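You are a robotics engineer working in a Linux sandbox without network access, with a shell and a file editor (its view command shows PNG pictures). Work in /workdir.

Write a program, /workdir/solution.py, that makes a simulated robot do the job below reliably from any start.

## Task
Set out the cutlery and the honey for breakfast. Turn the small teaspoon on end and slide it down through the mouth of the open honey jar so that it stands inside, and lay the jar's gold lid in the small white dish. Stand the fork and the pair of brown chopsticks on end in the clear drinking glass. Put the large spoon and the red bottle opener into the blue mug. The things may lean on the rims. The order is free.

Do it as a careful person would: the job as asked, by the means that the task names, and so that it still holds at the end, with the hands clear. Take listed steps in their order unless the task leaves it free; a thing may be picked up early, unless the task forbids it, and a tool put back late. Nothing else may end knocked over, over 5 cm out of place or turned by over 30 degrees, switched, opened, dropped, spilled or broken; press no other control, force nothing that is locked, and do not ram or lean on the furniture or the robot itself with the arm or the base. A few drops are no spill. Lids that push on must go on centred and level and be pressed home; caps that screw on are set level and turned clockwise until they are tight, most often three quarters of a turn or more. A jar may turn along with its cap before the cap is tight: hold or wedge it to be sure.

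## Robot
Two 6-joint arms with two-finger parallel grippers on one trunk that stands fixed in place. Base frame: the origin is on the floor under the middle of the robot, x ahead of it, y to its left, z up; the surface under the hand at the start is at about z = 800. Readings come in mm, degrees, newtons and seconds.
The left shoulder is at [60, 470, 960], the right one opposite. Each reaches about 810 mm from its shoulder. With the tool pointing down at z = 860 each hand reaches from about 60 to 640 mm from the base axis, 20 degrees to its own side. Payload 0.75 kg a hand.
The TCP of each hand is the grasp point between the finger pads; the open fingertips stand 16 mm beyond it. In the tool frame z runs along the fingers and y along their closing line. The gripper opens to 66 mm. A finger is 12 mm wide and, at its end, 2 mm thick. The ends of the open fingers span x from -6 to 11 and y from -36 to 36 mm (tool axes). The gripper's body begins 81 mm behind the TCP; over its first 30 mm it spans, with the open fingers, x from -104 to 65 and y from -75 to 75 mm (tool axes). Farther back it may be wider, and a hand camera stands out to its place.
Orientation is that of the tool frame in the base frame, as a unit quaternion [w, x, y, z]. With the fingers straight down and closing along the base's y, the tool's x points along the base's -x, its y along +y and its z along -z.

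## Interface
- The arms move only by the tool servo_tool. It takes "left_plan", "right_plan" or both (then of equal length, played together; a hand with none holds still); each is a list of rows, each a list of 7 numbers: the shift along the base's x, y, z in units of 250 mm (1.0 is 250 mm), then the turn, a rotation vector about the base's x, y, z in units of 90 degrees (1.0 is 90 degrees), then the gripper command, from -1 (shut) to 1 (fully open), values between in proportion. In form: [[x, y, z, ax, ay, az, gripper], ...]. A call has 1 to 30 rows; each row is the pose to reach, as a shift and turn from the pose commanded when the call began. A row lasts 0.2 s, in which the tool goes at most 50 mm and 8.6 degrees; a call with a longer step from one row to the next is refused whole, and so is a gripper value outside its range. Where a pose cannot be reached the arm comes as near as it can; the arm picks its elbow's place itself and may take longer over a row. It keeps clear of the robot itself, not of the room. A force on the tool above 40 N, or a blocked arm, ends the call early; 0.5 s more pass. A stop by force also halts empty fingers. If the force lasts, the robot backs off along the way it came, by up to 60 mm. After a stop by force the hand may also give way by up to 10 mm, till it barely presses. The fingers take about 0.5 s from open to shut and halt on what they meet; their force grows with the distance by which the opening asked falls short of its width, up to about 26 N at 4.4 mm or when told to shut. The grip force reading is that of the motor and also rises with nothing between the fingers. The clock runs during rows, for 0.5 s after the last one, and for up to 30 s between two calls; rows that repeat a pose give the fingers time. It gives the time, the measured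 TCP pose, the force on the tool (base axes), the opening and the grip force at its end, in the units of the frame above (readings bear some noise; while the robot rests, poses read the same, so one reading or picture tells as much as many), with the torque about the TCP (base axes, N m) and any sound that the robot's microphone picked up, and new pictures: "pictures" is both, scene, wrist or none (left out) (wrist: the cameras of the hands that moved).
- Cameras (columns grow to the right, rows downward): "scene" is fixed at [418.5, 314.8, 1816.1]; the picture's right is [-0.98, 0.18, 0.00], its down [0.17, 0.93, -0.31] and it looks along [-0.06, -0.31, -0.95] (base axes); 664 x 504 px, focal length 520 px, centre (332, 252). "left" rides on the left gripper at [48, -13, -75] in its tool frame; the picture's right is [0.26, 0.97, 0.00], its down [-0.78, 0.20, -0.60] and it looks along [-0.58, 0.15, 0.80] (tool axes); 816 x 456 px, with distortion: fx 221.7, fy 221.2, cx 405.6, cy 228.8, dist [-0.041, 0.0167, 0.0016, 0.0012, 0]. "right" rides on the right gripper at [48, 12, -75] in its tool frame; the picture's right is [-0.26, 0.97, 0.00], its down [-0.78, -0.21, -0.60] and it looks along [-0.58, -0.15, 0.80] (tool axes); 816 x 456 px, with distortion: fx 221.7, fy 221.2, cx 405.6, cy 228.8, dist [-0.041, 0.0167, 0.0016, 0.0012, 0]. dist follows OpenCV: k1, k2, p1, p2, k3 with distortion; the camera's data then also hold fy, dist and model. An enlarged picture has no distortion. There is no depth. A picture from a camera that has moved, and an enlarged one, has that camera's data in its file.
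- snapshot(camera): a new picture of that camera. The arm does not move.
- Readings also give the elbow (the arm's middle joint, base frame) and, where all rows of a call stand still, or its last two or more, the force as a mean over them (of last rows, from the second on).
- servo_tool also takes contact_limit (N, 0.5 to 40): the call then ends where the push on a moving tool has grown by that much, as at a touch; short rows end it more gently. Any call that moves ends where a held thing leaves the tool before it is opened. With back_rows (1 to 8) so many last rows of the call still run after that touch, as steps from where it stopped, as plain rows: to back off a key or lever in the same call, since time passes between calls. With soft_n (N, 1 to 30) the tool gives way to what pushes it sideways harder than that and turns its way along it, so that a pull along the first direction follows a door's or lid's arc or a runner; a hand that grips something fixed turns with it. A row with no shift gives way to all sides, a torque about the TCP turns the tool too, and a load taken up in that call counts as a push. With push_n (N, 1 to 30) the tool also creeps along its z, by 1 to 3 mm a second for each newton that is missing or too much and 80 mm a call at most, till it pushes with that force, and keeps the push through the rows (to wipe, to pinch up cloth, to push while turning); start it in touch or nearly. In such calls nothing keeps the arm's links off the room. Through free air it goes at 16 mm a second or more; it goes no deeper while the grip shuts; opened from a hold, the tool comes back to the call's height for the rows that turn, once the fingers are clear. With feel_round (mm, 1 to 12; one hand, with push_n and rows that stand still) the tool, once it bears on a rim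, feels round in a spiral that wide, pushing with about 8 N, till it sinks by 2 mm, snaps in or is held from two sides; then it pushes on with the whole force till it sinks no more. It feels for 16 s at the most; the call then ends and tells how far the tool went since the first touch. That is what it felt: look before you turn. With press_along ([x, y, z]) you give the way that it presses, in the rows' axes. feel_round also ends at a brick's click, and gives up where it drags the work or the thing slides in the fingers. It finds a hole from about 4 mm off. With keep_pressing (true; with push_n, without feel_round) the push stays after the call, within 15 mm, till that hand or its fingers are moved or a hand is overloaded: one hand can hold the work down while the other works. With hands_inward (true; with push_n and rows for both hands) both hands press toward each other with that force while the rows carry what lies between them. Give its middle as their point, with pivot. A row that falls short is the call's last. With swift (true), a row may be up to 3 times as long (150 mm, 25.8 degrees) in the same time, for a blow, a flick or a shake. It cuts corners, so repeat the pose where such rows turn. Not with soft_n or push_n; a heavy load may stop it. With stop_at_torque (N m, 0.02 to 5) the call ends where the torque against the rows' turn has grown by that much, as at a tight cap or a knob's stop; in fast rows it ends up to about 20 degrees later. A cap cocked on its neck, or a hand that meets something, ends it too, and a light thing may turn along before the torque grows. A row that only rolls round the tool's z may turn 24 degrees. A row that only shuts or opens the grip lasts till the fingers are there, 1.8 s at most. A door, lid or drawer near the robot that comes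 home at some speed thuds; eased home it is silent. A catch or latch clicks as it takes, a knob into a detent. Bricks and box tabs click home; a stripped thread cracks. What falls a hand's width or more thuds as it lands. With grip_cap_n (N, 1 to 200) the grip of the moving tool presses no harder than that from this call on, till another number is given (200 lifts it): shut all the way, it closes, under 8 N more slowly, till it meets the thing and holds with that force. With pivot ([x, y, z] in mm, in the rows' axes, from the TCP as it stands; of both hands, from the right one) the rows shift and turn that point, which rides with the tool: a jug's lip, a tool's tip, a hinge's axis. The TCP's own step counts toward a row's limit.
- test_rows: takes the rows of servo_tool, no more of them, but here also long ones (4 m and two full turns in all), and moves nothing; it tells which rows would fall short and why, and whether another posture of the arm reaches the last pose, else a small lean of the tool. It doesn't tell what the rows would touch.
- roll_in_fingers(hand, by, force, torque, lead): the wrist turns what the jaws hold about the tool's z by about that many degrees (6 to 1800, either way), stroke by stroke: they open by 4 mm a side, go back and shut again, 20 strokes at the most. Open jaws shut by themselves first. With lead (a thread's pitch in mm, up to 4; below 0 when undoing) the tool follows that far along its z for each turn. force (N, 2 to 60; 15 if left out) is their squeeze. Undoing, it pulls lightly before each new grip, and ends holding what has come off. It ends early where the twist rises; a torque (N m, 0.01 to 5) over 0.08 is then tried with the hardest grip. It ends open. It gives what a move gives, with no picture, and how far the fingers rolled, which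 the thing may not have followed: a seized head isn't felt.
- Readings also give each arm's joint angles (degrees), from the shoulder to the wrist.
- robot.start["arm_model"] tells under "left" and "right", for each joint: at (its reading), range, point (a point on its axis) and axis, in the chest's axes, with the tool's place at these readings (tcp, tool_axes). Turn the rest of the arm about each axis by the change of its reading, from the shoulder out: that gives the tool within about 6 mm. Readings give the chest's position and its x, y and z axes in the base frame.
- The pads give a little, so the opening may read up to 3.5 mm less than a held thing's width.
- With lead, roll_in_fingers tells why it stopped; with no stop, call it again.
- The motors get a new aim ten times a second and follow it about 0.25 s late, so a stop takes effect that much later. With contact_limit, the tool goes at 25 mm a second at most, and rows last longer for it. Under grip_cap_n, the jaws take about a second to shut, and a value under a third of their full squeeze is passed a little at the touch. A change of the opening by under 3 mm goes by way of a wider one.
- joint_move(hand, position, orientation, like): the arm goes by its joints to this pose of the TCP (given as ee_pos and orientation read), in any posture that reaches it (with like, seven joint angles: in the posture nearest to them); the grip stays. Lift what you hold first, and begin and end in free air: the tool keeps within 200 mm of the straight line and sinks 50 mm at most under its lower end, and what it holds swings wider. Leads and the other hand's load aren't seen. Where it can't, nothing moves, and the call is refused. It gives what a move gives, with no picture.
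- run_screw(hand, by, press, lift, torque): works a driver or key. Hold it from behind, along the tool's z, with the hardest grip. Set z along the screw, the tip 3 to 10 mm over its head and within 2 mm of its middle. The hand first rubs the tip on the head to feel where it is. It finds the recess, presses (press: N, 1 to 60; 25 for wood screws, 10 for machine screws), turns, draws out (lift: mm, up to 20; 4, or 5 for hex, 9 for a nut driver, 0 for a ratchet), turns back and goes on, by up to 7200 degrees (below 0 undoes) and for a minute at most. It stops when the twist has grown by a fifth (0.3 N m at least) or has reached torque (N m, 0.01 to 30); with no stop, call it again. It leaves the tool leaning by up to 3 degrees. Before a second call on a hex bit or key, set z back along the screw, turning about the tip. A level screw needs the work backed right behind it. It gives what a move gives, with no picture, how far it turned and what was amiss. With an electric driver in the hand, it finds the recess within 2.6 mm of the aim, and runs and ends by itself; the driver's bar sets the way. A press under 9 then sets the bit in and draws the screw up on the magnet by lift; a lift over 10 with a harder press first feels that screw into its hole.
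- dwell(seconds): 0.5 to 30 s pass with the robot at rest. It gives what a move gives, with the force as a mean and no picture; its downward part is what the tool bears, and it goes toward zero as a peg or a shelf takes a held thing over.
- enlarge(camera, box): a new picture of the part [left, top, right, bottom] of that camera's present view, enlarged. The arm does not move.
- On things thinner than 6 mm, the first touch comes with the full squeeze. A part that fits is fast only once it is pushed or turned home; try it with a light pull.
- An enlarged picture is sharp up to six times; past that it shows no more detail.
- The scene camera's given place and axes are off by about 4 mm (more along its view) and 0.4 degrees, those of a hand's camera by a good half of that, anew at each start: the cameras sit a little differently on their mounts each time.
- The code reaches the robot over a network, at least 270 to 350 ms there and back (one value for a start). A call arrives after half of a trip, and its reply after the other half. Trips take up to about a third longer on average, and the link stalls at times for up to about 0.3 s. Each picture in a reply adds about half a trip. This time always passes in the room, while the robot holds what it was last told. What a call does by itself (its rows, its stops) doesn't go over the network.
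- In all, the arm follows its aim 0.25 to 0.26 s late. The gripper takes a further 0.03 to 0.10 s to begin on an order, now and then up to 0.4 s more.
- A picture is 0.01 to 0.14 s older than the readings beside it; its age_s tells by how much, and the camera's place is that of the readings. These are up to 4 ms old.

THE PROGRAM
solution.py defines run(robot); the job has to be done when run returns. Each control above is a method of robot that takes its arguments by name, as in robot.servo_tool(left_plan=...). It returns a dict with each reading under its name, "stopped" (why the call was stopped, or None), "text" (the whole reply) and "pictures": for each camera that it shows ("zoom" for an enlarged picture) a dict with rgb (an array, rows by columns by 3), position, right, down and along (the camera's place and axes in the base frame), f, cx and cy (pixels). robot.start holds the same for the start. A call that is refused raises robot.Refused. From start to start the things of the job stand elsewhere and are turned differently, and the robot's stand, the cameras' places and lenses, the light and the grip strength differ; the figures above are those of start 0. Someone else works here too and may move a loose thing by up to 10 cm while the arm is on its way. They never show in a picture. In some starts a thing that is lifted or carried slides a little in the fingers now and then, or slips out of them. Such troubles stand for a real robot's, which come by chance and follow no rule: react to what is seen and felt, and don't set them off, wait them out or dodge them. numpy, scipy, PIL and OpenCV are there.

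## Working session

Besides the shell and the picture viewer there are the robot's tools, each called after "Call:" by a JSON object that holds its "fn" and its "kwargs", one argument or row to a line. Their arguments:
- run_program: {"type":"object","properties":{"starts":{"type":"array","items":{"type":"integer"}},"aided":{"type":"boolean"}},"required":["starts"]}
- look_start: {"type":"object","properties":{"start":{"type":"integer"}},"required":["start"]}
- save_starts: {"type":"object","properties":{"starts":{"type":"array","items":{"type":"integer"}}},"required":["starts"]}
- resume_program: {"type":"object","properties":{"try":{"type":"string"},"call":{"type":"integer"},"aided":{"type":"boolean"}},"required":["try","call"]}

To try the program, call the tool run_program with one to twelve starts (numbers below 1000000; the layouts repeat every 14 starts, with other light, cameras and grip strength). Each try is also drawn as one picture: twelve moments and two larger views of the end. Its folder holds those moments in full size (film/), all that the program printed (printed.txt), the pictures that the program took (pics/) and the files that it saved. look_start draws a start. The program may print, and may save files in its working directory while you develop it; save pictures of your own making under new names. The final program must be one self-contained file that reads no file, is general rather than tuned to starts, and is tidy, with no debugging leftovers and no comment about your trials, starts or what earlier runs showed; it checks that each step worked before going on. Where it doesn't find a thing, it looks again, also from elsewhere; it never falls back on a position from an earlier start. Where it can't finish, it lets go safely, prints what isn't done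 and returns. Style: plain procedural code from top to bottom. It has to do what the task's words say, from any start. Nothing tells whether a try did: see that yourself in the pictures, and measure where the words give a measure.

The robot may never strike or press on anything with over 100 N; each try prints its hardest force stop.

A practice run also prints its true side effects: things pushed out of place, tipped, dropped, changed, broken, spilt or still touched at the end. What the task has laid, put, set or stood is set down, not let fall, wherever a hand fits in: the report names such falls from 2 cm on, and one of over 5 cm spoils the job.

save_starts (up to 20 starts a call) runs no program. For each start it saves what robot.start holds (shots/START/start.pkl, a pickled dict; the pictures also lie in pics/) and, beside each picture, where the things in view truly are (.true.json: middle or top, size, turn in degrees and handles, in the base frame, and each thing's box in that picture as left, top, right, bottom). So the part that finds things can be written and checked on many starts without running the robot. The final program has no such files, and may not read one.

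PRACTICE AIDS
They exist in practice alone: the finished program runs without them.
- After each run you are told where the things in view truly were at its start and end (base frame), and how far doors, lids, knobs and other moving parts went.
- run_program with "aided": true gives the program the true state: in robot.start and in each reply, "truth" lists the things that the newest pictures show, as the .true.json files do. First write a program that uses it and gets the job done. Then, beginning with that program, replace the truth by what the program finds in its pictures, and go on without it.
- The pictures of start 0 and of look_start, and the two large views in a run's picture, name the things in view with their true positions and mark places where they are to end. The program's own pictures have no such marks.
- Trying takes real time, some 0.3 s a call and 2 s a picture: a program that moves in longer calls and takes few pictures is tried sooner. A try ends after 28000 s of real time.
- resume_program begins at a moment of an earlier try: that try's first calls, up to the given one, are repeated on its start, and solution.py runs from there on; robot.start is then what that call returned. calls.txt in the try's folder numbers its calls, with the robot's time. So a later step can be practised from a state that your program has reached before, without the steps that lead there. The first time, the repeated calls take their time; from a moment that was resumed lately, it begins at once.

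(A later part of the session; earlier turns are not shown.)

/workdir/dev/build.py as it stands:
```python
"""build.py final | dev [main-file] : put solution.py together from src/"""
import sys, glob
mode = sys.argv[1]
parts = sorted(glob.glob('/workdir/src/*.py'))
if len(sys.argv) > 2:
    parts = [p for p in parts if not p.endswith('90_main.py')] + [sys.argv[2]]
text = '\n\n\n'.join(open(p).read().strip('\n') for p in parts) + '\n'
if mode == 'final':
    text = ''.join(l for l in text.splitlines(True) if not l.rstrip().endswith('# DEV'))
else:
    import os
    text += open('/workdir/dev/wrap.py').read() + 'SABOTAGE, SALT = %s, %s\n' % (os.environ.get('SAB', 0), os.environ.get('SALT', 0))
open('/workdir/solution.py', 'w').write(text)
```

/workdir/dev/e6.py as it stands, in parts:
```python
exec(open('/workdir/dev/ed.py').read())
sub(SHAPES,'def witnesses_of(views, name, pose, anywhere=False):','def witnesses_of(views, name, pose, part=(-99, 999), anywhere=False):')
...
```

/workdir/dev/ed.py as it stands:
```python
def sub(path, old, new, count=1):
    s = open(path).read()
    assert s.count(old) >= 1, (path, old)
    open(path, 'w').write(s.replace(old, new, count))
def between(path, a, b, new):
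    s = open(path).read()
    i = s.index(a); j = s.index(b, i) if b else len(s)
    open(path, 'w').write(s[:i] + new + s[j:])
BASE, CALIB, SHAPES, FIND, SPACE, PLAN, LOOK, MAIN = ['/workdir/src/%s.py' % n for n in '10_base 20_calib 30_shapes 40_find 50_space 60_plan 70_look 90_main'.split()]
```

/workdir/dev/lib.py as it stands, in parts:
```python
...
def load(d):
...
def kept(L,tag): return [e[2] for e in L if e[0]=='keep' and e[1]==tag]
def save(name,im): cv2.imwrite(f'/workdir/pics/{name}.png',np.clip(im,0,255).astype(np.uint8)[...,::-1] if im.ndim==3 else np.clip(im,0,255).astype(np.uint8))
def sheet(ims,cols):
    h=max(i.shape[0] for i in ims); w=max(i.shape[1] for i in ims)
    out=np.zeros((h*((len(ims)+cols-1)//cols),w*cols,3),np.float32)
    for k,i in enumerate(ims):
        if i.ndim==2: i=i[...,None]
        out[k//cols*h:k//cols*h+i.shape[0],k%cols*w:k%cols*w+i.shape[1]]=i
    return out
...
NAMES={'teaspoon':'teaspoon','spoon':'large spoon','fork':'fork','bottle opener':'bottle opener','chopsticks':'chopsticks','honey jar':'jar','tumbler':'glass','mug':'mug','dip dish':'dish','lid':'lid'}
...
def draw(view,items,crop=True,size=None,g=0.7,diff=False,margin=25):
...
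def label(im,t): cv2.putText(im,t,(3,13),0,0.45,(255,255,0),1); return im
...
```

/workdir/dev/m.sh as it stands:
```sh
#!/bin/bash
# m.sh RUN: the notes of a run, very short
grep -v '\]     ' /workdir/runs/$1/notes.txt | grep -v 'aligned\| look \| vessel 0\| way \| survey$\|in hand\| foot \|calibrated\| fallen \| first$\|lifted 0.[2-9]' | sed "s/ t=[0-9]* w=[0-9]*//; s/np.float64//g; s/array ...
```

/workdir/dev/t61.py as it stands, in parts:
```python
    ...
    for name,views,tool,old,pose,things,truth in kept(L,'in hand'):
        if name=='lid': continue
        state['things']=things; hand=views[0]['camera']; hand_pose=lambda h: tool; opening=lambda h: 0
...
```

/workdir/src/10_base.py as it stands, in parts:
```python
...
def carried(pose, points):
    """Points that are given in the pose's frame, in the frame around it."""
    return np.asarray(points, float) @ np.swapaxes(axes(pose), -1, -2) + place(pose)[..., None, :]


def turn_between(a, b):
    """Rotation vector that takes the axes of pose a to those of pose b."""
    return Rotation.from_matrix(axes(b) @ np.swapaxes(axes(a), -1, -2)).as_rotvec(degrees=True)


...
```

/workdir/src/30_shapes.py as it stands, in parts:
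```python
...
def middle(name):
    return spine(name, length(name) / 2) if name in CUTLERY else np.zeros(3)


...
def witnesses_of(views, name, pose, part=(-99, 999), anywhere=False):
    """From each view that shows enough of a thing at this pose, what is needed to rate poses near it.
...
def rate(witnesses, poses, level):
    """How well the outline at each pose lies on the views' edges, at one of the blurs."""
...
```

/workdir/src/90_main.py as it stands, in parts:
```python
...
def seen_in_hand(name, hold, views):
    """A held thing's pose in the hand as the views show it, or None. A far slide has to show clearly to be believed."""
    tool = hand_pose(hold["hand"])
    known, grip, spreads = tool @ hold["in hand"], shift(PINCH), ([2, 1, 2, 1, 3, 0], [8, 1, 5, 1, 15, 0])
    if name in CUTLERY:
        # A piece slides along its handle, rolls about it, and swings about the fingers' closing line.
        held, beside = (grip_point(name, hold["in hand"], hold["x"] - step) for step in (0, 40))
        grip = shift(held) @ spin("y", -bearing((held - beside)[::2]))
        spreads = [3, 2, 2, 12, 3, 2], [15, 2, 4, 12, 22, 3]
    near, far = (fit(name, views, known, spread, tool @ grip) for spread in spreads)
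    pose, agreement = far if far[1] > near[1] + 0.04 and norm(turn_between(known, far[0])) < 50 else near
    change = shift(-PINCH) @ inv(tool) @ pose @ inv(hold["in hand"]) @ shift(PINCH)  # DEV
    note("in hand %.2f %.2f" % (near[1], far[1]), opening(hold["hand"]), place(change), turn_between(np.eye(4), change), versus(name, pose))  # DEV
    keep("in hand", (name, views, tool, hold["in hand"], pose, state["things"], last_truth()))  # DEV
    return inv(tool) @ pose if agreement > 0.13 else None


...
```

```bash
cd /workdir && sed -i "s/        if name=='lid': continue/        if name in('lid','chopsticks'): continue/" dev/t61.py
OMP_NUM_THREADS=1 python3 dev/t61.py 011_start5 011_start12 011_start9 011_start0 010_start16 010_start18 > /tmp/a.txt 2>&1 &
OMP_NUM_THREADS=1 python3 dev/t61.py 010_start21 010_start19 010_start20 010_start22 010_start23 010_start31 > /tmp/b.txt 2>&1; wait; cat /tmp/a.txt /tmp/b.txt | cut -c1-200; grep -n "in hand\|teaspoon {" runs/010_start21/notes.txt | head -12 | cut -c1-150
```

```text
011_start12 large spoon was [18.  -8.6] now [3.2 8.3] lever 26
011_start12 large spoon was [13.6 -6.4] now [2.8 8.6] lever 26
011_start12 large spoon None
011_start12 large spoon was [  7.1 -22.5] now [ -6.2 -14.1] lever 26
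011_start12 large spoon was [ 14.8 -10.7] now [ 4.7 -6.9] lever 27
011_start12 large spoon was [ 7.7 -6.7] now [ 3.4 -2.6] lever 27
teaspoon 8 mean [-0.9 -1.4 -0.9 -1.1] sd [1.6 0.8 1.9 0.8]
bottle opener 12 mean [ 2.6 -1.2  3.  -1.3] sd [4.8 7.3 4.1 6.1]
large spoon 17 mean [ 7.  -3.3  4.1 -0.8] sd [6.8 6.3 6.1 5.3]
fork 12 mean [ 1.  -1.1  1.  -1.3] sd [3.1 1.8 3.2 1.8]
010_start21 teaspoon None
010_start21 bottle opener was [4.7 1. ] now [1.6 5.8] lever 31
010_start21 fork was [2.1 0.8] now [ 0.7 -4.7] lever 28
010_start21 fork was [4.3 2.5] now [ 0.5 -1. ] lever 28
010_start19 large spoon was [ 8.4 10. ] now [9.9 4.2] lever 27
010_start20 teaspoon was [-1.8 -3.7] now [2.5 1.8] lever 19
010_start20 teaspoon was [-3.6 -3.3] now [-4.6  1.7] lever 19
010_start22 bottle opener was [5.9 3. ] now [1.3 0.5] lever 31
010_start31 large spoon was [ 5.4 -0.2] now [13.6 -8.6] lever 25
010_start31 large spoon was [7.3 1.1] now [13.3 -8.5] lever 27
teaspoon 9 mean [-0.9  0.1 -0.5  1.2] sd [1.5 3.  2.1 2.6]
bottle opener 12 mean [6.2 1.4 5.5 1.3] sd [1.9 3.9 2.8 3.9]
large spoon 12 mean [7.7 2.2 9.3 0.3] sd [2.9 5.5 3.9 5.9]
fork 13 mean [ 0.8 -0.2  0.4 -0.6] sd [3.5 2.7 4.3 2.4]
21:[56 t=136 w=317]  in hand 0.54 0.56 58.4 [-0.9  1.2  0.5] [-0.1  0.2  0. ] err[ 0.8  0.3 -1.5]
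24:[61 t=145 w=332]  in hand 0.39 0.42 58.4 [-1.2  1.   0.3] [-0.7 -1.2 -0. ] err[ 2.9  1.6 -1.8]
37:[72 t=163 w=370]  teaspoon {'end': 1, 'x': 27, 'tilt': 14, 'roll': 0, 'bank': 0, 'hand': 'left'} cost 0.7
45:[91 t=206 w=431]  in hand 0.16 0.12 7.6 [ 2.2 -1.3  4.3] [-0.5 -0.5  1.7] err[ 2.4  1.  -0.7]
48:[98 t=216 w=449]  in hand 0.14 0.17 7.6 [-2.5  1.6  0.6] [-0.  -0.7 -0.2] err[ 2.4  0.1 -4.3]
69:[130 t=286 w=574]  in hand 0.26 0.26 21.1 [-4.3  0.1 -0.3] [1.  4.2 2. ] err[2.3 3.  1.8]
72:[135 t=293 w=590]  in hand 0.28 0.27 21.1 [-2.6  0.5  1.2] [-2.7 -1.6 -1.6] err[3.6 0.1 0.4]
92:[167 t=366 w=723]  in hand 0.23 0.23 3.3 [-0.5  1.  -1.6] [-1.5 -0.  -0.4] err[ 1.8 -1.4  0.7]
95:[172 t=372 w=738]  in hand 0.25 0.25 3.3 [ 0.5 -0.4  0.1] [-0.1  0.9  1. ] err[ 1.6 -0.7  2. ]
113:[203 t=437 w=841]  in hand 0.16 0.19 7.1 [ 0.6 -0.5  1.3] [-0.9 -1.9  1.4] err[ 2.5 -1.7  2.9]
116:[208 t=444 w=856]  in hand 0.21 0.21 7.1 [-0.8 -0.3 -0.8] [ 0.9  2.5 -0.7] err[ 2.4 -0.5  3.1]
134:[240 t=515 w=981]  in hand 0.31 0.31 11.1 [0.6 2.  1.3] [ 0.1  0.  -1.2] err[ 1.7 -3.7 -1.3]
```

```bash
cd /workdir && grep -h "in hand" runs/01[01]_*/notes.txt | awk '{print ($6>$7?$6:$7)}' | sort -n | head -20 | tr '\n' ' '; cat > dev/t62.py <<'E'
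exec(open('/workdir/dev/lib.py').read())
L=load('010_start21'); state['errors']=kept(L,'errors')[-1]; ims=[]
for name,views,tool,old,pose,things,truth in kept(L,'in hand'):
    if name in('teaspoon','fork'):
        state['things']=things
        for v in views:
            W=witnesses_of([v],name,pose); a=rate(W,pose[None],3)[0] if W else -1
            ims.append(label(draw(v,[(name,pose,(0,255,0))],size=(250,200),margin=30),'%s %.2f n%d'%(v['camera'],a,len(W[0]['strokes']) if W else 0)))
save('a',sheet(ims,6))
E
OMP_NUM_THREADS=1 python3 dev/t62.py
```

```text
0.15 0.16 0.17 0.17 0.18 0.18 0.19 0.19 0.20 0.20 0.21 0.21 0.21 0.21 0.21 0.21 0.22 0.22 0.22 0.22 
```

View /workdir/pics/a.png

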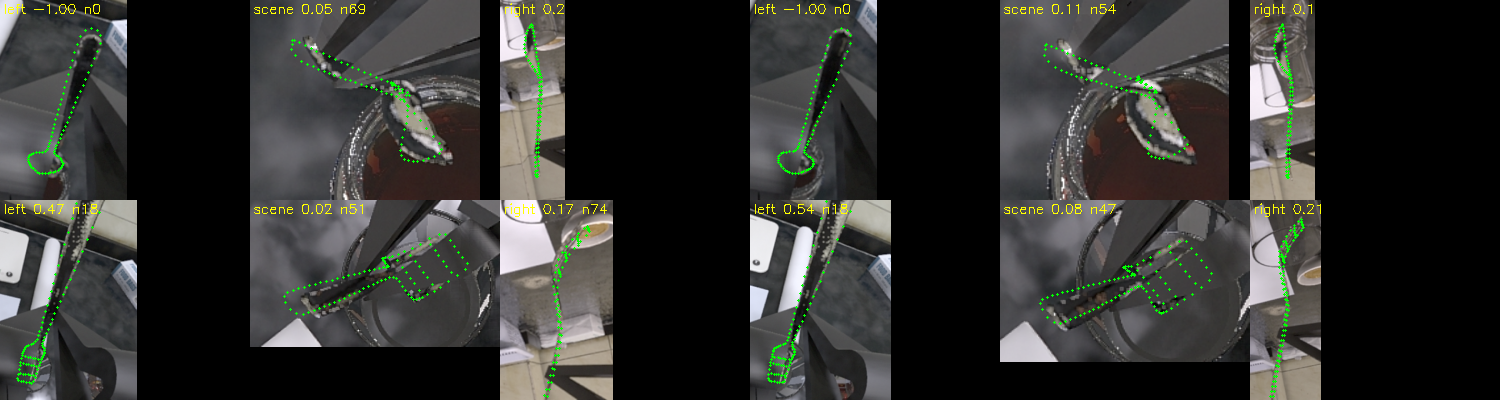

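```bash
cd /workdir && python3 - <<'E'
exec(open('/workdir/dev/ed.py').read())
sub(MAIN,'''    pose, agreement = far if far[1] > near[1] + 0.04 and norm(turn_between(known, far[0])) < 50 else near
''','''    slid = far[1] > near[1] + 0.04 and norm(turn_between(known, far[0])) < 50
    pose, agreement = far if slid else near
''')
sub(MAIN,'return inv(tool) @ pose if agreement > 0.13 else None','return inv(tool) @ pose if agreement > (0.17 if slid else 0.1) else None')
E
python3 dev/build.py dev && python3 -m pyflakes solution.py 2>&1 | head; python3 -c "import ast;ast.parse(open('/workdir/solution.py').read())"
```

```text
python3.13: No module named pyflakes
```

Call:
{"fn": "run_program", "kwargs": {
  "starts": [25,26,27,28,29,30,32,33],
  "aided": true
}}

```text
start 25: the program ran to its end; ended at 681 s after 281 calls; force stops 0; side effects: none; picture: runs/013_start25/film.png
truly, at the start (base frame, mm): teaspoon middle [412.0, -128.0, 807.0], turned 18.0 degrees; honey jar top [652.0, -95.0, 804.0], turned -120.0 degrees; fork middle [407.0, 95.0, 811.0], turned 85.0 degrees; tumbler top [490.0, 36.0, 812.0], turned 177.0 degrees; chopsticks middle [300.0, 119.0, 804.0], turned -90.0 degrees; bottle opener middle [348.0, -265.0, 812.0], turned -107.0 degrees; mug top [583.0, -289.0, 807.0], turned -43.0 degrees; spoon middle [430.0, -320.0, 809.0], turned -90.0 degrees; lid middle [360.0, 250.0, 807.0], turned -90.0 degrees; dip dish middle [491.0, 287.0, 815.0], turned -13.0 degrees; tumbler middle [490.0, 36.0, 846.0], turned 177.0 degrees; mug middle [596.0, -301.0, 847.0], turned -43.0 degrees; honey jar middle [652.0, -95.0, 848.0], turned -120.0 degrees
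truly, at the end (base frame, mm): teaspoon middle [662.0, -95.0, 869.0], turned -171.0 degrees; honey jar top [652.0, -95.0, 804.0], turned -120.0 degrees; fork middle [477.0, 8.0, 890.0], turned 65.0 degrees; tumbler top [490.0, 36.0, 812.0], turned 178.0 degrees; chopsticks middle [533.0, 45.0, 908.0], turned -175.0 degrees; bottle opener middle [582.0, -283.0, 870.0], turned -121.0 degrees; mug top [583.0, -289.0, 807.0], turned -43.0 degrees; spoon middle [605.0, -268.0, 882.0], turned 65.0 degrees; lid middle [492.0, 287.0, 818.0], turned -73.0 degrees; dip dish middle [491.0, 287.0, 815.0], turned -13.0 degrees; mug middle [596.0, -301.0, 847.0], turned -43.0 degrees
truly, parts that move: kitchen scale tare button slides from 0 (shut) to 2 (open) mm: -0 at the start, -0 to -0 on the way, -0 at the end; kettle switch turns from 0 (shut) to 14 (open) degrees: 0 at the start, 0 to 0 on the way, 0 at the end; carton flap turns from 0 (shut) to 170 (open) degrees: 0 at the start, 0 to 0 on the way, 0 at the end; front dust tab turns from 0 (shut) to 150 (open) degrees: -0 at the start, -0 to -0 on the way, -0 at the end; kettle lid turns from 0 (shut) to 82 (open) degrees: -0 at the start, -0 to -0 on the way, -0 at the end
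Done: everything is in its place.

start 26: the program ran to its end; ended at 635 s after 278 calls; force stops 0; side effects: none; picture: runs/013_start26/film.png
truly, at the start (base frame, mm): teaspoon middle [380.0, -100.0, 807.0], turned -90.0 degrees; honey jar top [623.0, -80.0, 804.0], turned -143.0 degrees; fork middle [338.0, 169.0, 811.0], turned 0.0 degrees; tumbler top [467.0, 43.0, 812.0], turned -95.0 degrees; chopsticks middle [290.0, 17.0, 804.0], turned -109.0 degrees; bottle opener middle [283.0, -205.0, 812.0], turned -126.0 degrees; mug top [572.0, -303.0, 807.0], turned 81.0 degrees; spoon middle [360.0, -318.0, 809.0], turned 0.0 degrees; lid middle [310.0, 250.0, 807.0], turned -90.0 degrees; dip dish middle [431.0, 299.0, 815.0], turned 150.0 degrees; tumbler middle [467.0, 43.0, 846.0], turned -95.0 degrees
truly, at the end (base frame, mm): teaspoon middle [629.0, -69.0, 871.0], turned -113.0 degrees; honey jar top [623.0, -80.0, 804.0], turned -143.0 degrees; fork middle [478.0, 14.0, 890.0], turned 112.0 degrees; tumbler top [467.0, 43.0, 812.0], turned -95.0 degrees; chopsticks middle [510.0, 44.0, 906.0], turned 180.0 degrees; bottle opener middle [577.0, -299.0, 870.0], turned 178.0 degrees; mug top [572.0, -303.0, 807.0], turned 81.0 degrees; spoon middle [583.0, -301.0, 893.0], turned 44.0 degrees; lid middle [432.0, 298.0, 818.0], turned -77.0 degrees; dip dish middle [431.0, 299.0, 815.0], turned 150.0 degrees; mug middle [575.0, -285.0, 847.0], turned 81.0 degrees
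truly, parts that move: kitchen scale tare button slides from 0 (shut) to 2 (open) mm: -0 at the start, -0 to -0 on the way, -0 at the end; kettle switch turns from 0 (shut) to 14 (open) degrees: 0 at the start, 0 to 0 on the way, 0 at the end; carton flap turns from 0 (shut) to 170 (open) degrees: 0 at the start, 0 to 0 on the way, 0 at the end; front dust tab turns from 0 (shut) to 150 (open) degrees: -0 at the start, -0 to -0 on the way, -0 at the end
Done: everything is in its place.

start 27: the program ran to its end; ended at 777 s after 336 calls; force stops 0; side effects: none; picture: runs/013_start27/film.png
truly, at the start (base frame, mm): teaspoon middle [464.0, -36.0, 807.0], turned 79.0 degrees; honey jar top [564.0, 13.0, 804.0], turned -156.0 degrees; fork middle [430.0, 220.0, 811.0], turned -90.0 degrees; tumbler top [511.0, 121.0, 812.0], turned -79.0 degrees; chopsticks middle [335.0, 116.0, 804.0], turned -62.0 degrees; bottle opener middle [372.0, -177.0, 812.0], turned 177.0 degrees; mug top [583.0, -179.0, 807.0], turned 88.0 degrees; spoon middle [514.0, -261.0, 809.0], turned -1.0 degrees; lid middle [360.0, 350.0, 807.0], turned -90.0 degrees; dip dish middle [486.0, 439.0, 815.0], turned 120.0 degrees; tumbler middle [511.0, 121.0, 846.0], turned -79.0 degrees; honey jar middle [564.0, 13.0, 848.0], turned -156.0 degrees; mug middle [584.0, -161.0, 847.0], turned 88.0 degrees
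truly, at the end (base frame, mm): teaspoon middle [575.0, 16.0, 870.0], turned -161.0 degrees; honey jar top [564.0, 13.0, 804.0], turned -156.0 degrees; fork middle [542.0, 120.0, 890.0], turned -179.0 degrees; tumbler top [511.0, 121.0, 812.0], turned -79.0 degrees; chopsticks middle [487.0, 85.0, 907.0], turned 63.0 degrees; bottle opener middle [587.0, -179.0, 869.0], turned 168.0 degrees; mug top [583.0, -179.0, 807.0], turned 88.0 degrees; spoon middle [595.0, -188.0, 900.0], turned -138.0 degrees; lid middle [486.0, 438.0, 818.0], turned -78.0 degrees; dip dish middle [486.0, 439.0, 815.0], turned 120.0 degrees
truly, parts that move: kitchen scale tare button slides from 0 (shut) to 2 (open) mm: -0 at the start, -0 to -0 on the way, -0 at the end; front dust tab turns from 0 (shut) to 150 (open) degrees: -0 at the start, -0 to -0 on the way, -0 at the end; carton flap turns from 0 (shut) to 170 (open) degrees: 0 at the start, 0 to 0 on the way, 0 at the end; kettle switch turns from 0 (shut) to 14 (open) degrees: 0 at the start, 0 to 0 on the way, 0 at the end
Done: everything is in its place.

start 28: the program ran to its end; ended at 816 s after 340 calls; force stops 0; side effects: none; picture: runs/013_start28/film.png
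truly, at the start (base frame, mm): teaspoon middle [496.0, -40.0, 807.0], turned 115.0 degrees; honey jar top [593.0, -22.0, 804.0], turned 171.0 degrees; fork middle [430.0, 220.0, 811.0], turned -90.0 degrees; tumbler top [517.0, 105.0, 812.0], turned -27.0 degrees; chopsticks middle [386.0, 163.0, 804.0], turned 95.0 degrees; bottle opener middle [317.0, -101.0, 812.0], turned 92.0 degrees; mug top [544.0, -166.0, 807.0], turned -94.0 degrees; spoon middle [401.0, -208.0, 809.0], turned 93.0 degrees; lid middle [360.0, 350.0, 807.0], turned -90.0 degrees; dip dish middle [501.0, 299.0, 815.0], turned 94.0 degrees; tumbler middle [517.0, 105.0, 846.0], turned -27.0 degrees; mug middle [543.0, -184.0, 847.0], turned -94.0 degrees; honey jar middle [593.0, -22.0, 848.0], turned 171.0 degrees
truly, at the end (base frame, mm): teaspoon middle [604.0, -19.0, 870.0], turned -169.0 degrees; honey jar top [593.0, -22.0, 804.0], turned 171.0 degrees; fork middle [546.0, 118.0, 890.0], turned -158.0 degrees; tumbler top [517.0, 105.0, 812.0], turned -27.0 degrees; chopsticks middle [558.0, 109.0, 909.0], turned -155.0 degrees; bottle opener middle [560.0, -163.0, 875.0], turned -169.0 degrees; mug top [544.0, -166.0, 807.0], turned -94.0 degrees; spoon middle [566.0, -182.0, 883.0], turned 156.0 degrees; lid middle [500.0, 298.0, 818.0], turned -89.0 degrees; dip dish middle [501.0, 299.0, 815.0], turned 95.0 degrees
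truly, parts that move: kitchen scale tare button slides from 0 (shut) to 2 (open) mm: -0 at the start, -0 to -0 on the way, -0 at the end; front dust tab turns from 0 (shut) to 150 (open) degrees: -0 at the start, -0 to -0 on the way, -0 at the end; carton flap turns from 0 (shut) to 170 (open) degrees: 0 at the start, 0 to 0 on the way, 0 at the end
Done: everything is in its place.

start 29: the program ran to its end; ended at 652 s after 275 calls; force stops 0; side effects: none; picture: runs/013_start29/film.png
truly, at the start (base frame, mm): teaspoon middle [289.0, -149.0, 807.0], turned 25.0 degrees; fork middle [366.0, 91.0, 811.0], turned -91.0 degrees; tumbler top [444.0, 37.0, 812.0], turned 108.0 degrees; chopsticks middle [313.0, 59.0, 804.0], turned 94.0 degrees; bottle opener middle [290.0, -304.0, 812.0], turned 119.0 degrees; spoon middle [433.0, -332.0, 809.0], turned -83.0 degrees; lid middle [310.0, 250.0, 807.0], turned -90.0 degrees; dip dish middle [419.0, 322.0, 815.0], turned 36.0 degrees; tumbler middle [444.0, 37.0, 846.0], turned 108.0 degrees; mug middle [582.0, -234.0, 847.0], turned 23.0 degrees; honey jar middle [547.0, -120.0, 848.0], turned -168.0 degrees
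truly, at the end (base frame, mm): teaspoon middle [554.0, -108.0, 872.0], turned -136.0 degrees; honey jar top [547.0, -120.0, 804.0], turned -168.0 degrees; fork middle [475.0, 38.0, 890.0], turned -179.0 degrees; tumbler top [444.0, 37.0, 812.0], turned 108.0 degrees; chopsticks middle [422.0, -2.0, 908.0], turned 66.0 degrees; bottle opener middle [571.0, -237.0, 870.0], turned 170.0 degrees; mug top [566.0, -241.0, 807.0], turned 23.0 degrees; spoon middle [595.0, -252.0, 882.0], turned -7.0 degrees; lid middle [419.0, 321.0, 818.0], turned -74.0 degrees; dip dish middle [419.0, 321.0, 815.0], turned 36.0 degrees; mug middle [582.0, -234.0, 847.0], turned 23.0 degrees
truly, parts that move: kitchen scale tare button slides from 0 (shut) to 2 (open) mm: -0 at the start, -0 to -0 on the way, -0 at the end; kettle switch turns from 0 (shut) to 14 (open) degrees: 0 at the start, 0 to 0 on the way, 0 at the end; kettle lid turns from 0 (shut) to 82 (open) degrees: -0 at the start, -0 to -0 on the way, -0 at the end; carton flap turns from 0 (shut) to 170 (open) degrees: 0 at the start, 0 to 0 on the way, 0 at the end; front dust tab turns from 0 (shut) to 150 (open) degrees: -0 at the start, -0 to -0 on the way, -0 at the end
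Done: everything is in its place.

start 30: the program ran to its end; ended at 869 s after 375 calls; force stops 0; side effects: none; picture: runs/013_start30/film.png
truly, at the start (base frame, mm): teaspoon middle [500.0, -136.0, 807.0], turned 79.0 degrees; honey jar top [596.0, -60.0, 804.0], turned 61.0 degrees; fork middle [480.0, 170.0, 811.0], turned -90.0 degrees; tumbler top [579.0, 87.0, 812.0], turned -94.0 degrees; chopsticks middle [375.0, 136.0, 804.0], turned 80.0 degrees; bottle opener middle [375.0, -194.0, 812.0], turned 79.0 degrees; mug top [619.0, -190.0, 807.0], turned -8.0 degrees; spoon middle [532.0, -284.0, 809.0], turned -1.0 degrees; lid middle [410.0, 300.0, 807.0], turned -90.0 degrees; dip dish middle [560.0, 270.0, 815.0], turned -90.0 degrees; tumbler middle [579.0, 87.0, 846.0], turned -94.0 degrees; honey jar middle [596.0, -60.0, 848.0], turned 61.0 degrees; mug middle [637.0, -192.0, 847.0], turned -8.0 degrees
truly, at the end (base frame, mm): teaspoon middle [608.0, -61.0, 870.0], turned -163.0 degrees; honey jar top [596.0, -60.0, 804.0], turned 61.0 degrees; fork middle [610.0, 90.0, 890.0], turned -176.0 degrees; tumbler top [579.0, 87.0, 812.0], turned -94.0 degrees; chopsticks middle [606.0, 54.0, 902.0], turned 126.0 degrees; bottle opener middle [624.0, -186.0, 870.0], turned 171.0 degrees; mug top [619.0, -190.0, 807.0], turned -8.0 degrees; spoon middle [647.0, -201.0, 881.0], turned -3.0 degrees; lid middle [560.0, 270.0, 817.0], turned -89.0 degrees; dip dish middle [560.0, 270.0, 815.0], turned -90.0 degrees
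truly, parts that move: kitchen scale tare button slides from 0 (shut) to 2 (open) mm: -0 at the start, -0 to -0 on the way, -0 at the end; kettle switch turns from 0 (shut) to 14 (open) degrees: 0 at the start, 0 to 0 on the way, 0 at the end; carton flap turns from 0 (shut) to 170 (open) degrees: 0 at the start, 0 to 0 on the way, 0 at the end; front dust tab turns from 0 (shut) to 150 (open) degrees: -0 at the start, -0 to -0 on the way, -0 at the end
Done: everything is in its place.

start 32: the program ran to its end; ended at 800 s after 325 calls; force stops 0; side effects: none; picture: runs/013_start32/film.png
truly, at the start (base frame, mm): teaspoon middle [340.0, -41.0, 807.0], turned -11.0 degrees; honey jar top [551.0, -64.0, 804.0], turned 134.0 degrees; fork middle [384.0, 125.0, 811.0], turned -91.0 degrees; tumbler top [467.0, 53.0, 812.0], turned -65.0 degrees; chopsticks middle [310.0, 129.0, 804.0], turned -85.0 degrees; bottle opener middle [315.0, -167.0, 812.0], turned 110.0 degrees; mug top [594.0, -219.0, 807.0], turned -46.0 degrees; spoon middle [412.0, -226.0, 809.0], turned 91.0 degrees; lid middle [310.0, 300.0, 807.0], turned -90.0 degrees; dip dish middle [460.0, 270.0, 815.0], turned -90.0 degrees; tumbler middle [467.0, 53.0, 846.0], turned -65.0 degrees; honey jar middle [551.0, -64.0, 848.0], turned 134.0 degrees; large folded baking paper sheet middle [582.0, 325.0, 800.0]; mug middle [606.0, -232.0, 847.0], turned -46.0 degrees
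truly, at the end (base frame, mm): teaspoon middle [557.0, -55.0, 870.0], turned -125.0 degrees; honey jar top [551.0, -64.0, 804.0], turned 134.0 degrees; fork middle [498.0, 55.0, 891.0], turned -173.0 degrees; tumbler top [467.0, 53.0, 812.0], turned -65.0 degrees; chopsticks middle [505.0, 69.0, 910.0], turned -175.0 degrees; bottle opener middle [599.0, -207.0, 872.0], turned 178.0 degrees; mug top [594.0, -219.0, 807.0], turned -46.0 degrees; spoon middle [570.0, -200.0, 881.0], turned 124.0 degrees; lid middle [459.0, 270.0, 818.0], turned -63.0 degrees; dip dish middle [460.0, 270.0, 815.0], turned -90.0 degrees; large folded baking paper sheet middle [582.0, 325.0, 800.0]
truly, parts that move: kitchen scale tare button slides from 0 (shut) to 2 (open) mm: -0 at the start, -0 to -0 on the way, -0 at the end; kettle switch turns from 0 (shut) to 14 (open) degrees: 0 at the start, 0 to 0 on the way, 0 at the end; carton flap turns from 0 (shut) to 170 (open) degrees: 0 at the start, 0 to 0 on the way, 0 at the end; front dust tab turns from 0 (shut) to 150 (open) degrees: -0 at the start, -0 to -0 on the way, -0 at the end
Done: everything is in its place.

start 33: the program ran to its end; ended at 851 s after 352 calls; force stops 0; side effects: none; picture: runs/013_start33/film.png
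truly, at the start (base frame, mm): teaspoon middle [398.0, -81.0, 807.0], turned -11.0 degrees; honey jar top [645.0, -62.0, 804.0], turned -145.0 degrees; fork middle [411.0, 145.0, 811.0], turned 88.0 degrees; tumbler top [515.0, 54.0, 812.0], turned -81.0 degrees; chopsticks middle [344.0, 96.0, 804.0], turned -85.0 degrees; bottle opener middle [348.0, -205.0, 812.0], turned 136.0 degrees; mug top [530.0, -170.0, 807.0], turned 0.0 degrees; spoon middle [552.0, -304.0, 809.0], turned 42.0 degrees; lid middle [360.0, 300.0, 807.0], turned -90.0 degrees; dip dish middle [493.0, 212.0, 815.0], turned -100.0 degrees; tumbler middle [515.0, 54.0, 846.0], turned -81.0 degrees; mug middle [548.0, -170.0, 847.0], turned 0.0 degrees; honey jar middle [645.0, -62.0, 848.0], turned -145.0 degrees
truly, at the end (base frame, mm): teaspoon middle [658.0, -59.0, 871.0], turned -135.0 degrees; honey jar top [645.0, -62.0, 804.0], turned -145.0 degrees; fork middle [509.0, 23.0, 890.0], turned 80.0 degrees; tumbler top [515.0, 54.0, 812.0], turned -80.0 degrees; chopsticks middle [557.0, 69.0, 908.0], turned -166.0 degrees; bottle opener middle [535.0, -169.0, 870.0], turned 159.0 degrees; mug top [530.0, -170.0, 807.0], turned 0.0 degrees; spoon middle [551.0, -196.0, 884.0], turned -25.0 degrees; lid middle [493.0, 210.0, 818.0], turned -78.0 degrees; dip dish middle [493.0, 212.0, 815.0], turned -100.0 degrees
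truly, parts that move: kitchen scale tare button slides from 0 (shut) to 2 (open) mm: -0 at the start, -0 to -0 on the way, -0 at the end; kettle switch turns from 0 (shut) to 14 (open) degrees: 0 at the start, 0 to 0 on the way, 0 at the end; carton flap turns from 0 (shut) to 170 (open) degrees: 0 at the start, 0 to 0 on the way, 0 at the end; front dust tab turns from 0 (shut) to 150 (open) degrees: -0 at the start, -0 to -0 on the way, -0 at the end
Done: everything is in its place.
```

```bash
cd /workdir; for s in 27 28 30 32 33; do echo "== $s"; dev/m.sh 013_start$s | grep -v 'strays \[\]\|in vessel [a-z ]* 0.[2-9]\| shut \|spent'; done
```

```text
== 27
[38] lid t 0 r 0 b 0 e0 x 0 left c 0.3
[75] teaspoon e1 x 27 t 14 r 0 b 0 right c 0.8
[88] lifted 0.00 7.3
[119] examined teaspoon 0.47 0 [ 0.5 6.1 57. ] err[ 0.6 -0.8 0.1]
[119] teaspoon e1 x 27 t 14 r 0 b 0 right c 0.8
[135] lifted 0.00 7.6
[158] in vessel teaspoon 0.16 err[-1. -0.7 0.4]
[166] bottle opener e1 x 30 t 14 r 0 b 0 right c 0.5
[214] large spoon e1 x 54 t 14 r 180 b 0 right c 7.9
[246] in vessel large spoon 0.15 err[10.4 4.5 0.8]
[254] fork e1 x 84 t 14 r 0 b 0 left c 0.3
[296] chopsticks e1 x 112 t 14 r 0 b 0 left c 2.3
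== 28
[38] lid t 0 r 0 b 0 e0 x 0 left c 0.3
[75] teaspoon no plan e1 x 70 t 6 r 0 b -10 c 1.89 right [440.6 -45. 800. ] 150.0
[100] examined teaspoon 0.40 0 [ 1.8 -3.9 57.1] err[-2.9 -0.6 2.2]
[100] teaspoon e1 x 27 t 6 r 180 b 0 right c 1.6
[138] in vessel teaspoon 0.19 err[-7.5 1.8 -1.1]
[146] bottle opener e1 x 30 t 14 r 0 b 0 right c 0.5
[187] large spoon e1 x 54 t 14 r 0 b 0 right c 4.6
[213] examined large spoon 0.43 0 [ 0.6 1.3 57.3] err[-4.1 -2. 0.5]
[213] large spoon e1 x 54 t 14 r 0 b 0 right c 4.6
[254] fork e1 x 84 t 6 r 0 b 0 left c 0.5
[296] chopsticks e1 x 112 t 14 r 180 b 0 left c 2.8
== 30
[38] first mug[-7.2 -5.3 0. ] bott[-7.7 -3.1 -0.5] larg[-7.8 -2.9 0. ]
[38] lid t 0 r 0 b 0 e0 x 0 left c 0.3
[75] survey mug[-6.9 -5.1 0. ] bott[-7.7 -2.3 -0.5] larg[-7.9 -2.7 0. ]
[75] teaspoon e1 x 27 t 14 r 0 b 0 right c 0.8
[88] lifted 0.00 7.4
[111] in vessel teaspoon 0.15 err[-7.4 -0.1 1. ]
[119] survey mug[-7. -5. 0.] bott[-7.7 -2.3 -0.5] larg[-8. -2.7 0. ]
[119] bottle opener e1 x 30 t 14 r 0 b 0 right c 0.7
[159] survey mug[-6.9 -5. 0. ] larg[-8. -2.7 0. ]
[159] large spoon e-1 x 112 t 6 r 0 b 0 right c 5.5
[198] examined large spoon 0.50 0 [ 0.8 -1.9 57.3] err[-7.9 -3.1 1.1]
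[198] survey mug[-6.9 -5. 0. ] larg[-7.9 -3.1 1.1]
[198] large spoon e-1 x 112 t 6 r 0 b 0 right c 5.6
[232] in vessel large spoon 0.19 err[-8.5 0.3 -0.9]
[240] fork e1 x 84 t 14 r 0 b 0 left c 0.3
[280] chopsticks e1 x 112 t 14 r 180 b 0 left c 2.2
[334] examined chopsticks 0.56 2 [-0.7 -0.4 57.3] err[-4.3 -1.1 0.8]
[334] chopsticks e1 x 112 t 14 r 180 b 0 left c 2.2
[367] in vessel chopsticks 0.19 err[ 3.4 0.7 16.5]
== 32
[39] lid t 0 r 0 b 0 e0 x 0 left c 0.3
[77] teaspoon e1 x 27 t 14 r 180 b 0 right c 1.0
[110] in vessel teaspoon 0.14 err[ 1.8 2.3 -0.8]
[119] in vessel teaspoon 0.16 err[3. 4. 2.6]
[125] bottle opener e1 x 30 t 14 r 0 b 0 right c 0.5
[167] large spoon e-1 x 112 t 14 r 180 b 0 right c 4.1
[181] stopped servo_tool stopped in row 7 right the held thing left the tool; the commanded pose is now the me
[194] examined large spoon 0.37 0 [ 0.2 0.1 57.3] err[ 2.3 4.6 -0.2]
[194] large spoon e-1 x 112 t 14 r 180 b 0 right c 4.0
[227] in vessel large spoon 0.13 err[45.4 7.3 18.4]
[236] in vessel large spoon 0.14 err[47.6 3.7 16. ]
[242] fork e1 x 84 t 14 r 0 b 0 left c 0.3
[277] in vessel fork 0.19 err[-0.3 3.2 -0.1]
[285] chopsticks e1 x 112 t 14 r 0 b 0 left c 2.4
== 33
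[38] lid t 0 r 0 b 0 e0 x 0 left c 0.3
[73] teaspoon e1 x 27 t 14 r 180 b 0 right c 2.5
[105] in vessel teaspoon 0.18 err[1.3 5.4 3.3]
[113] bottle opener e1 x 30 t 14 r 0 b 0 right c 0.5
[127] stopped servo_tool stopped in row 8 right the held thing left the tool; the commanded pose is now the me
[139] examined bottle opener 0.40 2 [-2.9 -9.2 56.5] err[ 6.1 -1.1 -2.1]
[139] bottle opener e1 x 30 t 14 r 0 b 0 right c 0.7
[159] examined bottle opener 0.39 2 [-2.9 -9.4 56.5] err[ 6.3 -1.4 -2. ]
[159] bottle opener e1 x 30 t -3 r 180 b 0 right c 1.7
[200] large spoon e-1 x 112 t 6 r 180 b 0 right c 6.1
[243] fork e1 x 84 t 14 r 0 b 0 left c 0.3
[255] stopped servo_tool stopped in row 6 left the held thing left the tool; the commanded pose is now the mea
[270] examined fork 0.45 0 [-0. -0.3 57.3] err[ 5.2 -0.2 -0.5]
[270] fork e1 x 84 t 6 r 180 b 0 left c 0.5
[309] chopsticks e1 x 112 t 14 r 0 b 0 left c 2.0
```

View /workdir/runs/013_start27/film.png

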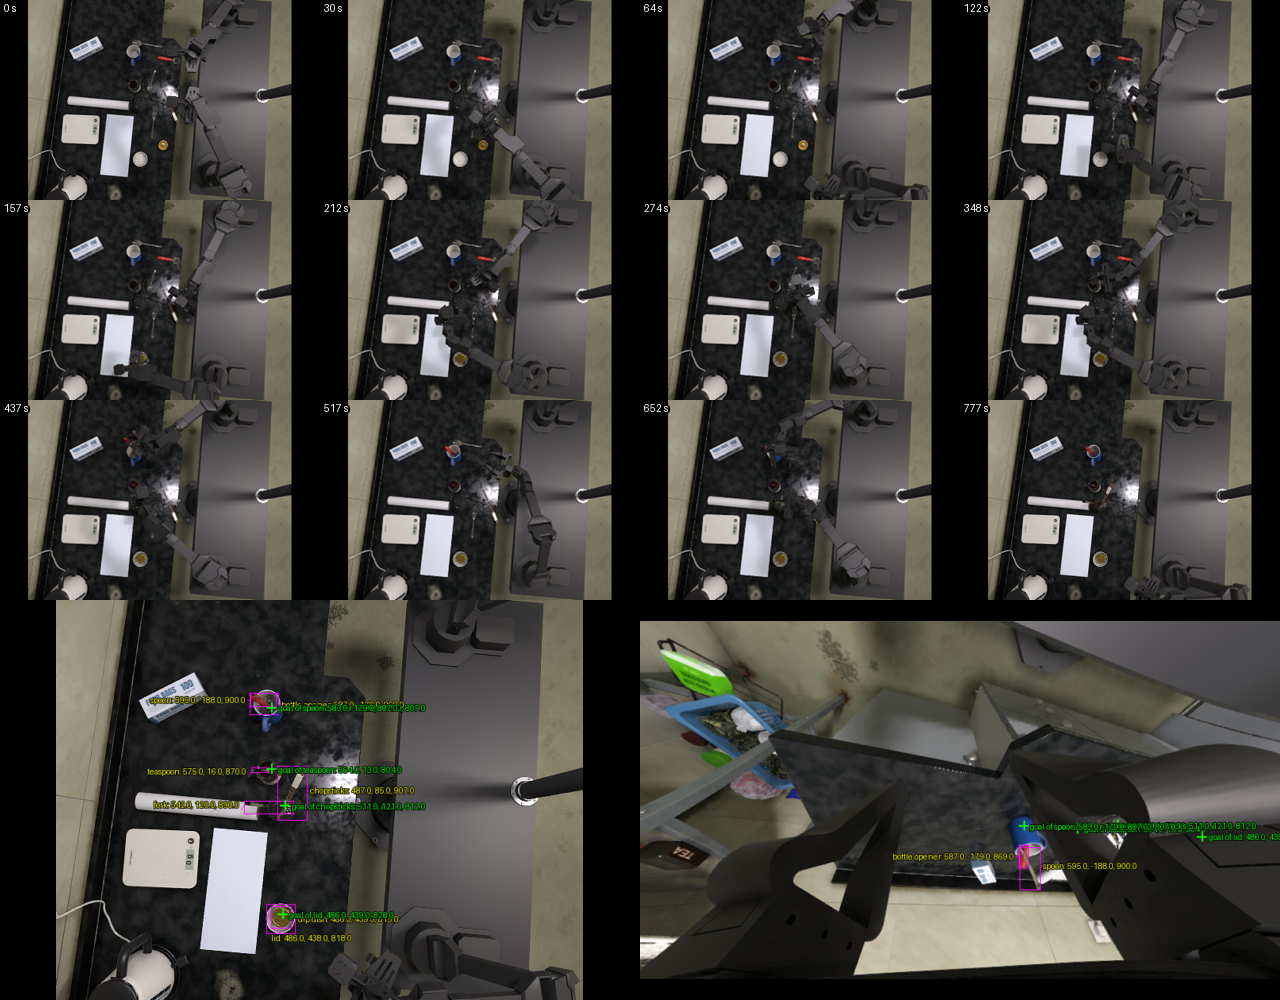

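```bash
cd /workdir && p(){ echo "== $1"; awk -v a=$2 -v b=$3 '{n=substr($1,2)+0; if(n>=a&&n<=b) print}' runs/013_start$1/notes.txt | grep -v 'aligned\|again' | sed 's/ t=[0-9]* w=[0-9]*//; s/np.float64//g; s/array//g; s/  */ /g' | cut -c1-125; }; p 27 76 112; p 28 188 208; p 30 160 192; p 30 281 328; p 33 140 153
```

```text
== 27
[80] look 0.58 wide 0.58 at 0 err[ 0.4 -0.7 0. ]
[82] look 0.64 wide 0.64 at 0 err[ 0.4 -1.7 0. ]
[84] down -2 [0.4 0. 0.2] 9.0
[86] shut 7.4 9.0 [0.8 2.3 2.5]
[88] lifted 0.00 7.3
[94] in hand -0.03 0.31 6.9 [ 9. 2. -4.2] [14.1 40.2 -7.9] err[-0.5 -1.9 2. ]
[94] vessel 0.28 [ 0.9 -1. 0. ] err[ 0.2 -2.1 0. ]
[97] down 85.83811504913012 [-1.8 -0.8 86.3] 5.2
[98] down 73.83811504913012 [ 0.6 -0.5 73. ] 4.2
[99] down 61.838115049130124 [ 0.3 1.6 64.4] 6.5
[100] down 49.838115049130124 [-0.7 0.1 50.4] 6.0
[101] down 37.838115049130124 [ 0.4 -0.9 37.5] 5.8
[102] down 25.838115049130124 [ 0.1 -0.1 24.6] 5.3
[103] down 13.838115049130124 [ 0.1 0.9 14. ] 5.8
[104] down 8.0 [0.1 0.7 7.2] 5.3
[105] down 2.0 [0. 0. 3.5] 9.6
[112] bottle opener [(0.48, 0.43)]
[112] chopsticks [(0.58, 0.33)]
[112] large spoon [(0.65, 0.41)]
[112] fork [(0.47, 0.35)]
[112] teaspoon [(0.66, 0.41)]
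== 28
[192] look 0.53 wide 0.52 at 2 err[-4.3 0.3 0. ]
[194] look 0.65 wide 0.65 at 2 err[-4.2 0.3 0. ]
[196] down -2 [-0.3 -0.6 0.3] 14.1
[198] shut 9.5 10.9 [ 0.1 -0.7 0.7]
[206] chopsticks [(0.64, 0.38)]
[206] large spoon [(0.62, 0.4)]
== 30
[164] look 0.54 wide 0.52 at 4 err[-8.4 -5.2 0. ]
[166] look 0.58 wide 0.56 at 1 err[-8.2 -5.8 0. ]
[168] down 0 [-2.3 -0.7 -2.8] 3.6
[170] shut 3.7 6.9 [-2.2 -0.7 -2.5]
[172] lifted 0.35 3.4
[177] in hand 0.09 0.29 3.4 [-4.5 -0.8 -2.6] [ 1.9 -34.2 1.2] err[-7. -2. -2.]
[177] vessel 0.26 [-0. -0.8 0. ] err[-7.1 -6.1 0. ]
[179] down 47.88598383200224 [ 0.7 0.6 49.7] 5.1
[180] down 35.88598383200224 [ 0.6 -0.4 36.7] 4.9
[181] down 23.88598383200224 [-0.3 1.1 27.3] 7.2
[182] down 8.0 [1. 1. 8.4] 8.6
[183] down 2.0 [-0.3 1.1 2. ] 8.5
[190] chopsticks [(0.68, 0.39)]
[190] large spoon [(0.63, 0.44)]
== 30
[285] look 0.68 wide 0.65 at 1 err[-4.4 -1.5 0.3]
[287] look 0.70 wide 0.70 at 0 err[-4.6 -0.9 0.3]
[289] down -2 [ 0.4 0.7 -0.4] 11.8
[291] shut 10.9 12.8 [ 0.6 0.7 -0.2]
[293] lifted 0.70 10.9
[300] in hand 0.24 0.37 10.9 [-16.8 -1. -3.7] [ 7.4 -8.6 -8. ] err[-4.1 -5.9 13.6]
[300] vessel 0.24 [0.5 0.4 0. ] err[-3.2 -1.7 0. ]
[304] in hand 0.21 0.20 10.9 [-0.9 -1.2 3.2] [-14.4 -5.7 -10.6] err[ -5.1 -10.8 11.9]
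[304] vessel 0.24 [0.5 0.6 0. ] err[-3.2 -1.5 0. ]
[308] in hand 0.16 0.22 10.9 [ -7.1 4.3 -13.4] [-1. 6.7 5. ] err[-6. -9.2 24.9]
[308] vessel 0.25 [0.3 0.5 0. ] err[-3.4 -1.6 0. ]
[312] in hand 0.15 0.20 10.9 [ 1.6 2.4 15.7] [ 4.7 -11. 4.2] err[ 0.2 -11.9 15.7]
[312] vessel 0.25 [0.3 0.5 0. ] err[-3.4 -1.6 0. ]
[314] down 60.54384333039866 [-0.1 -0.1 62.4] 6.0
[315] down 48.54384333039866 [ 0.6 -0.1 48.3] 4.7
[316] down 36.54384333039866 [-0.7 -0.7 35.9] 5.3
[317] down 24.54384333039866 [ 0.8 -0.1 25.6] 5.8
[318] down 12.543843330398659 [ 0.1 0.7 11.8] 4.9
[319] down 8.0 [-0.5 -0.3 8.3] 4.3
[320] down 2.0 [-0.3 0.3 2.2] 6.1
[327] chopsticks [(0.68, 0.46)]
== 33
[144] look 0.53 wide 0.53 at 0 err[ 4.4 0. -2.1]
[146] look 0.07 wide 0.15 at 123 err[-37.5 -77.4 -2.1]
[152] bottle opener [(0.51, 0.42)]
```

```bash
cd /workdir && cat > dev/t62.py <<'E'
exec(open('/workdir/dev/lib.py').read())
L=load(sys.argv[1]); state['errors']=kept(L,'errors')[-1]; ims=[]
K=[k for k in kept(L,'in hand') if k[0]==sys.argv[2]]
for i in eval(sys.argv[3]):
    name,views,tool,old,pose,things,truth=K[i]
    state['things']=things
    print([{a:b for a,b in t.items() if a in('centre','yaw','tilt','foot_top_z')} for t in truth if NAMES.get(t['name'])==name], carried(tool@old,[middle(name)])[0],carried(pose,[middle(name)])[0])
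    for v in views:
        W=witnesses_of([v],name,pose); a=rate(W,np.array([tool@old,pose]),3) if W else (-1,-1)
        ims.append(label(draw(v,[(name,tool@old,(255,0,0)),(name,pose,(0,255,0))],size=(420,330),margin=30),'%s %.2f %.2f n%d'%(v['camera'],*a,len(W[0]['strokes']) if W else 0)))
save('a',sheet(ims,3))
E
OMP_NUM_THREADS=1 python3 dev/t62.py 013_start30 chopsticks "[0,1,4]"; grep "in hand" runs/013_start30/notes.txt | tail -3 | cut -c1-130
```

```text
[{'centre': [579.0, 88.0, 1039.0], 'yaw': 103.0, 'tilt': 78, 'foot_top_z': [926.0, 1152.0]}] [ 575.4   86.  1035.6] [ 575.    81.8 1052.6]
[{'centre': [582.0, 97.0, 1019.0], 'yaw': 77.0, 'tilt': 69, 'foot_top_z': [910.0, 1127.0]}] [ 575.6   87.6 1031.2] [ 577.    85.9 1030.9]
[{'centre': [576.0, 86.0, 1033.0], 'yaw': 104.0, 'tilt': 78, 'foot_top_z': [919.0, 1146.0]}] [ 572.5   84.  1030.6] [ 571.8   82.8 1032.5]
[312 t=726 w=1689]  in hand 0.15 0.20 10.9 [ 1.6  2.4 15.7] [  4.7 -11.    4.2] err[  0.2 -11.9  15.7]
[352 t=826 w=1866]  in hand 0.29 0.26 11.0 [-2.1 -0.9 -0. ] [ 6.2 -0.5  2. ] err[-4.2 -2.9 -0.4]
[359 t=837 w=1887]  in hand 0.29 0.19 11.0 [-0.7  0.4  0.8] [4.6 0.7 1.3] err[-3.9 -4.  -0.4]
```

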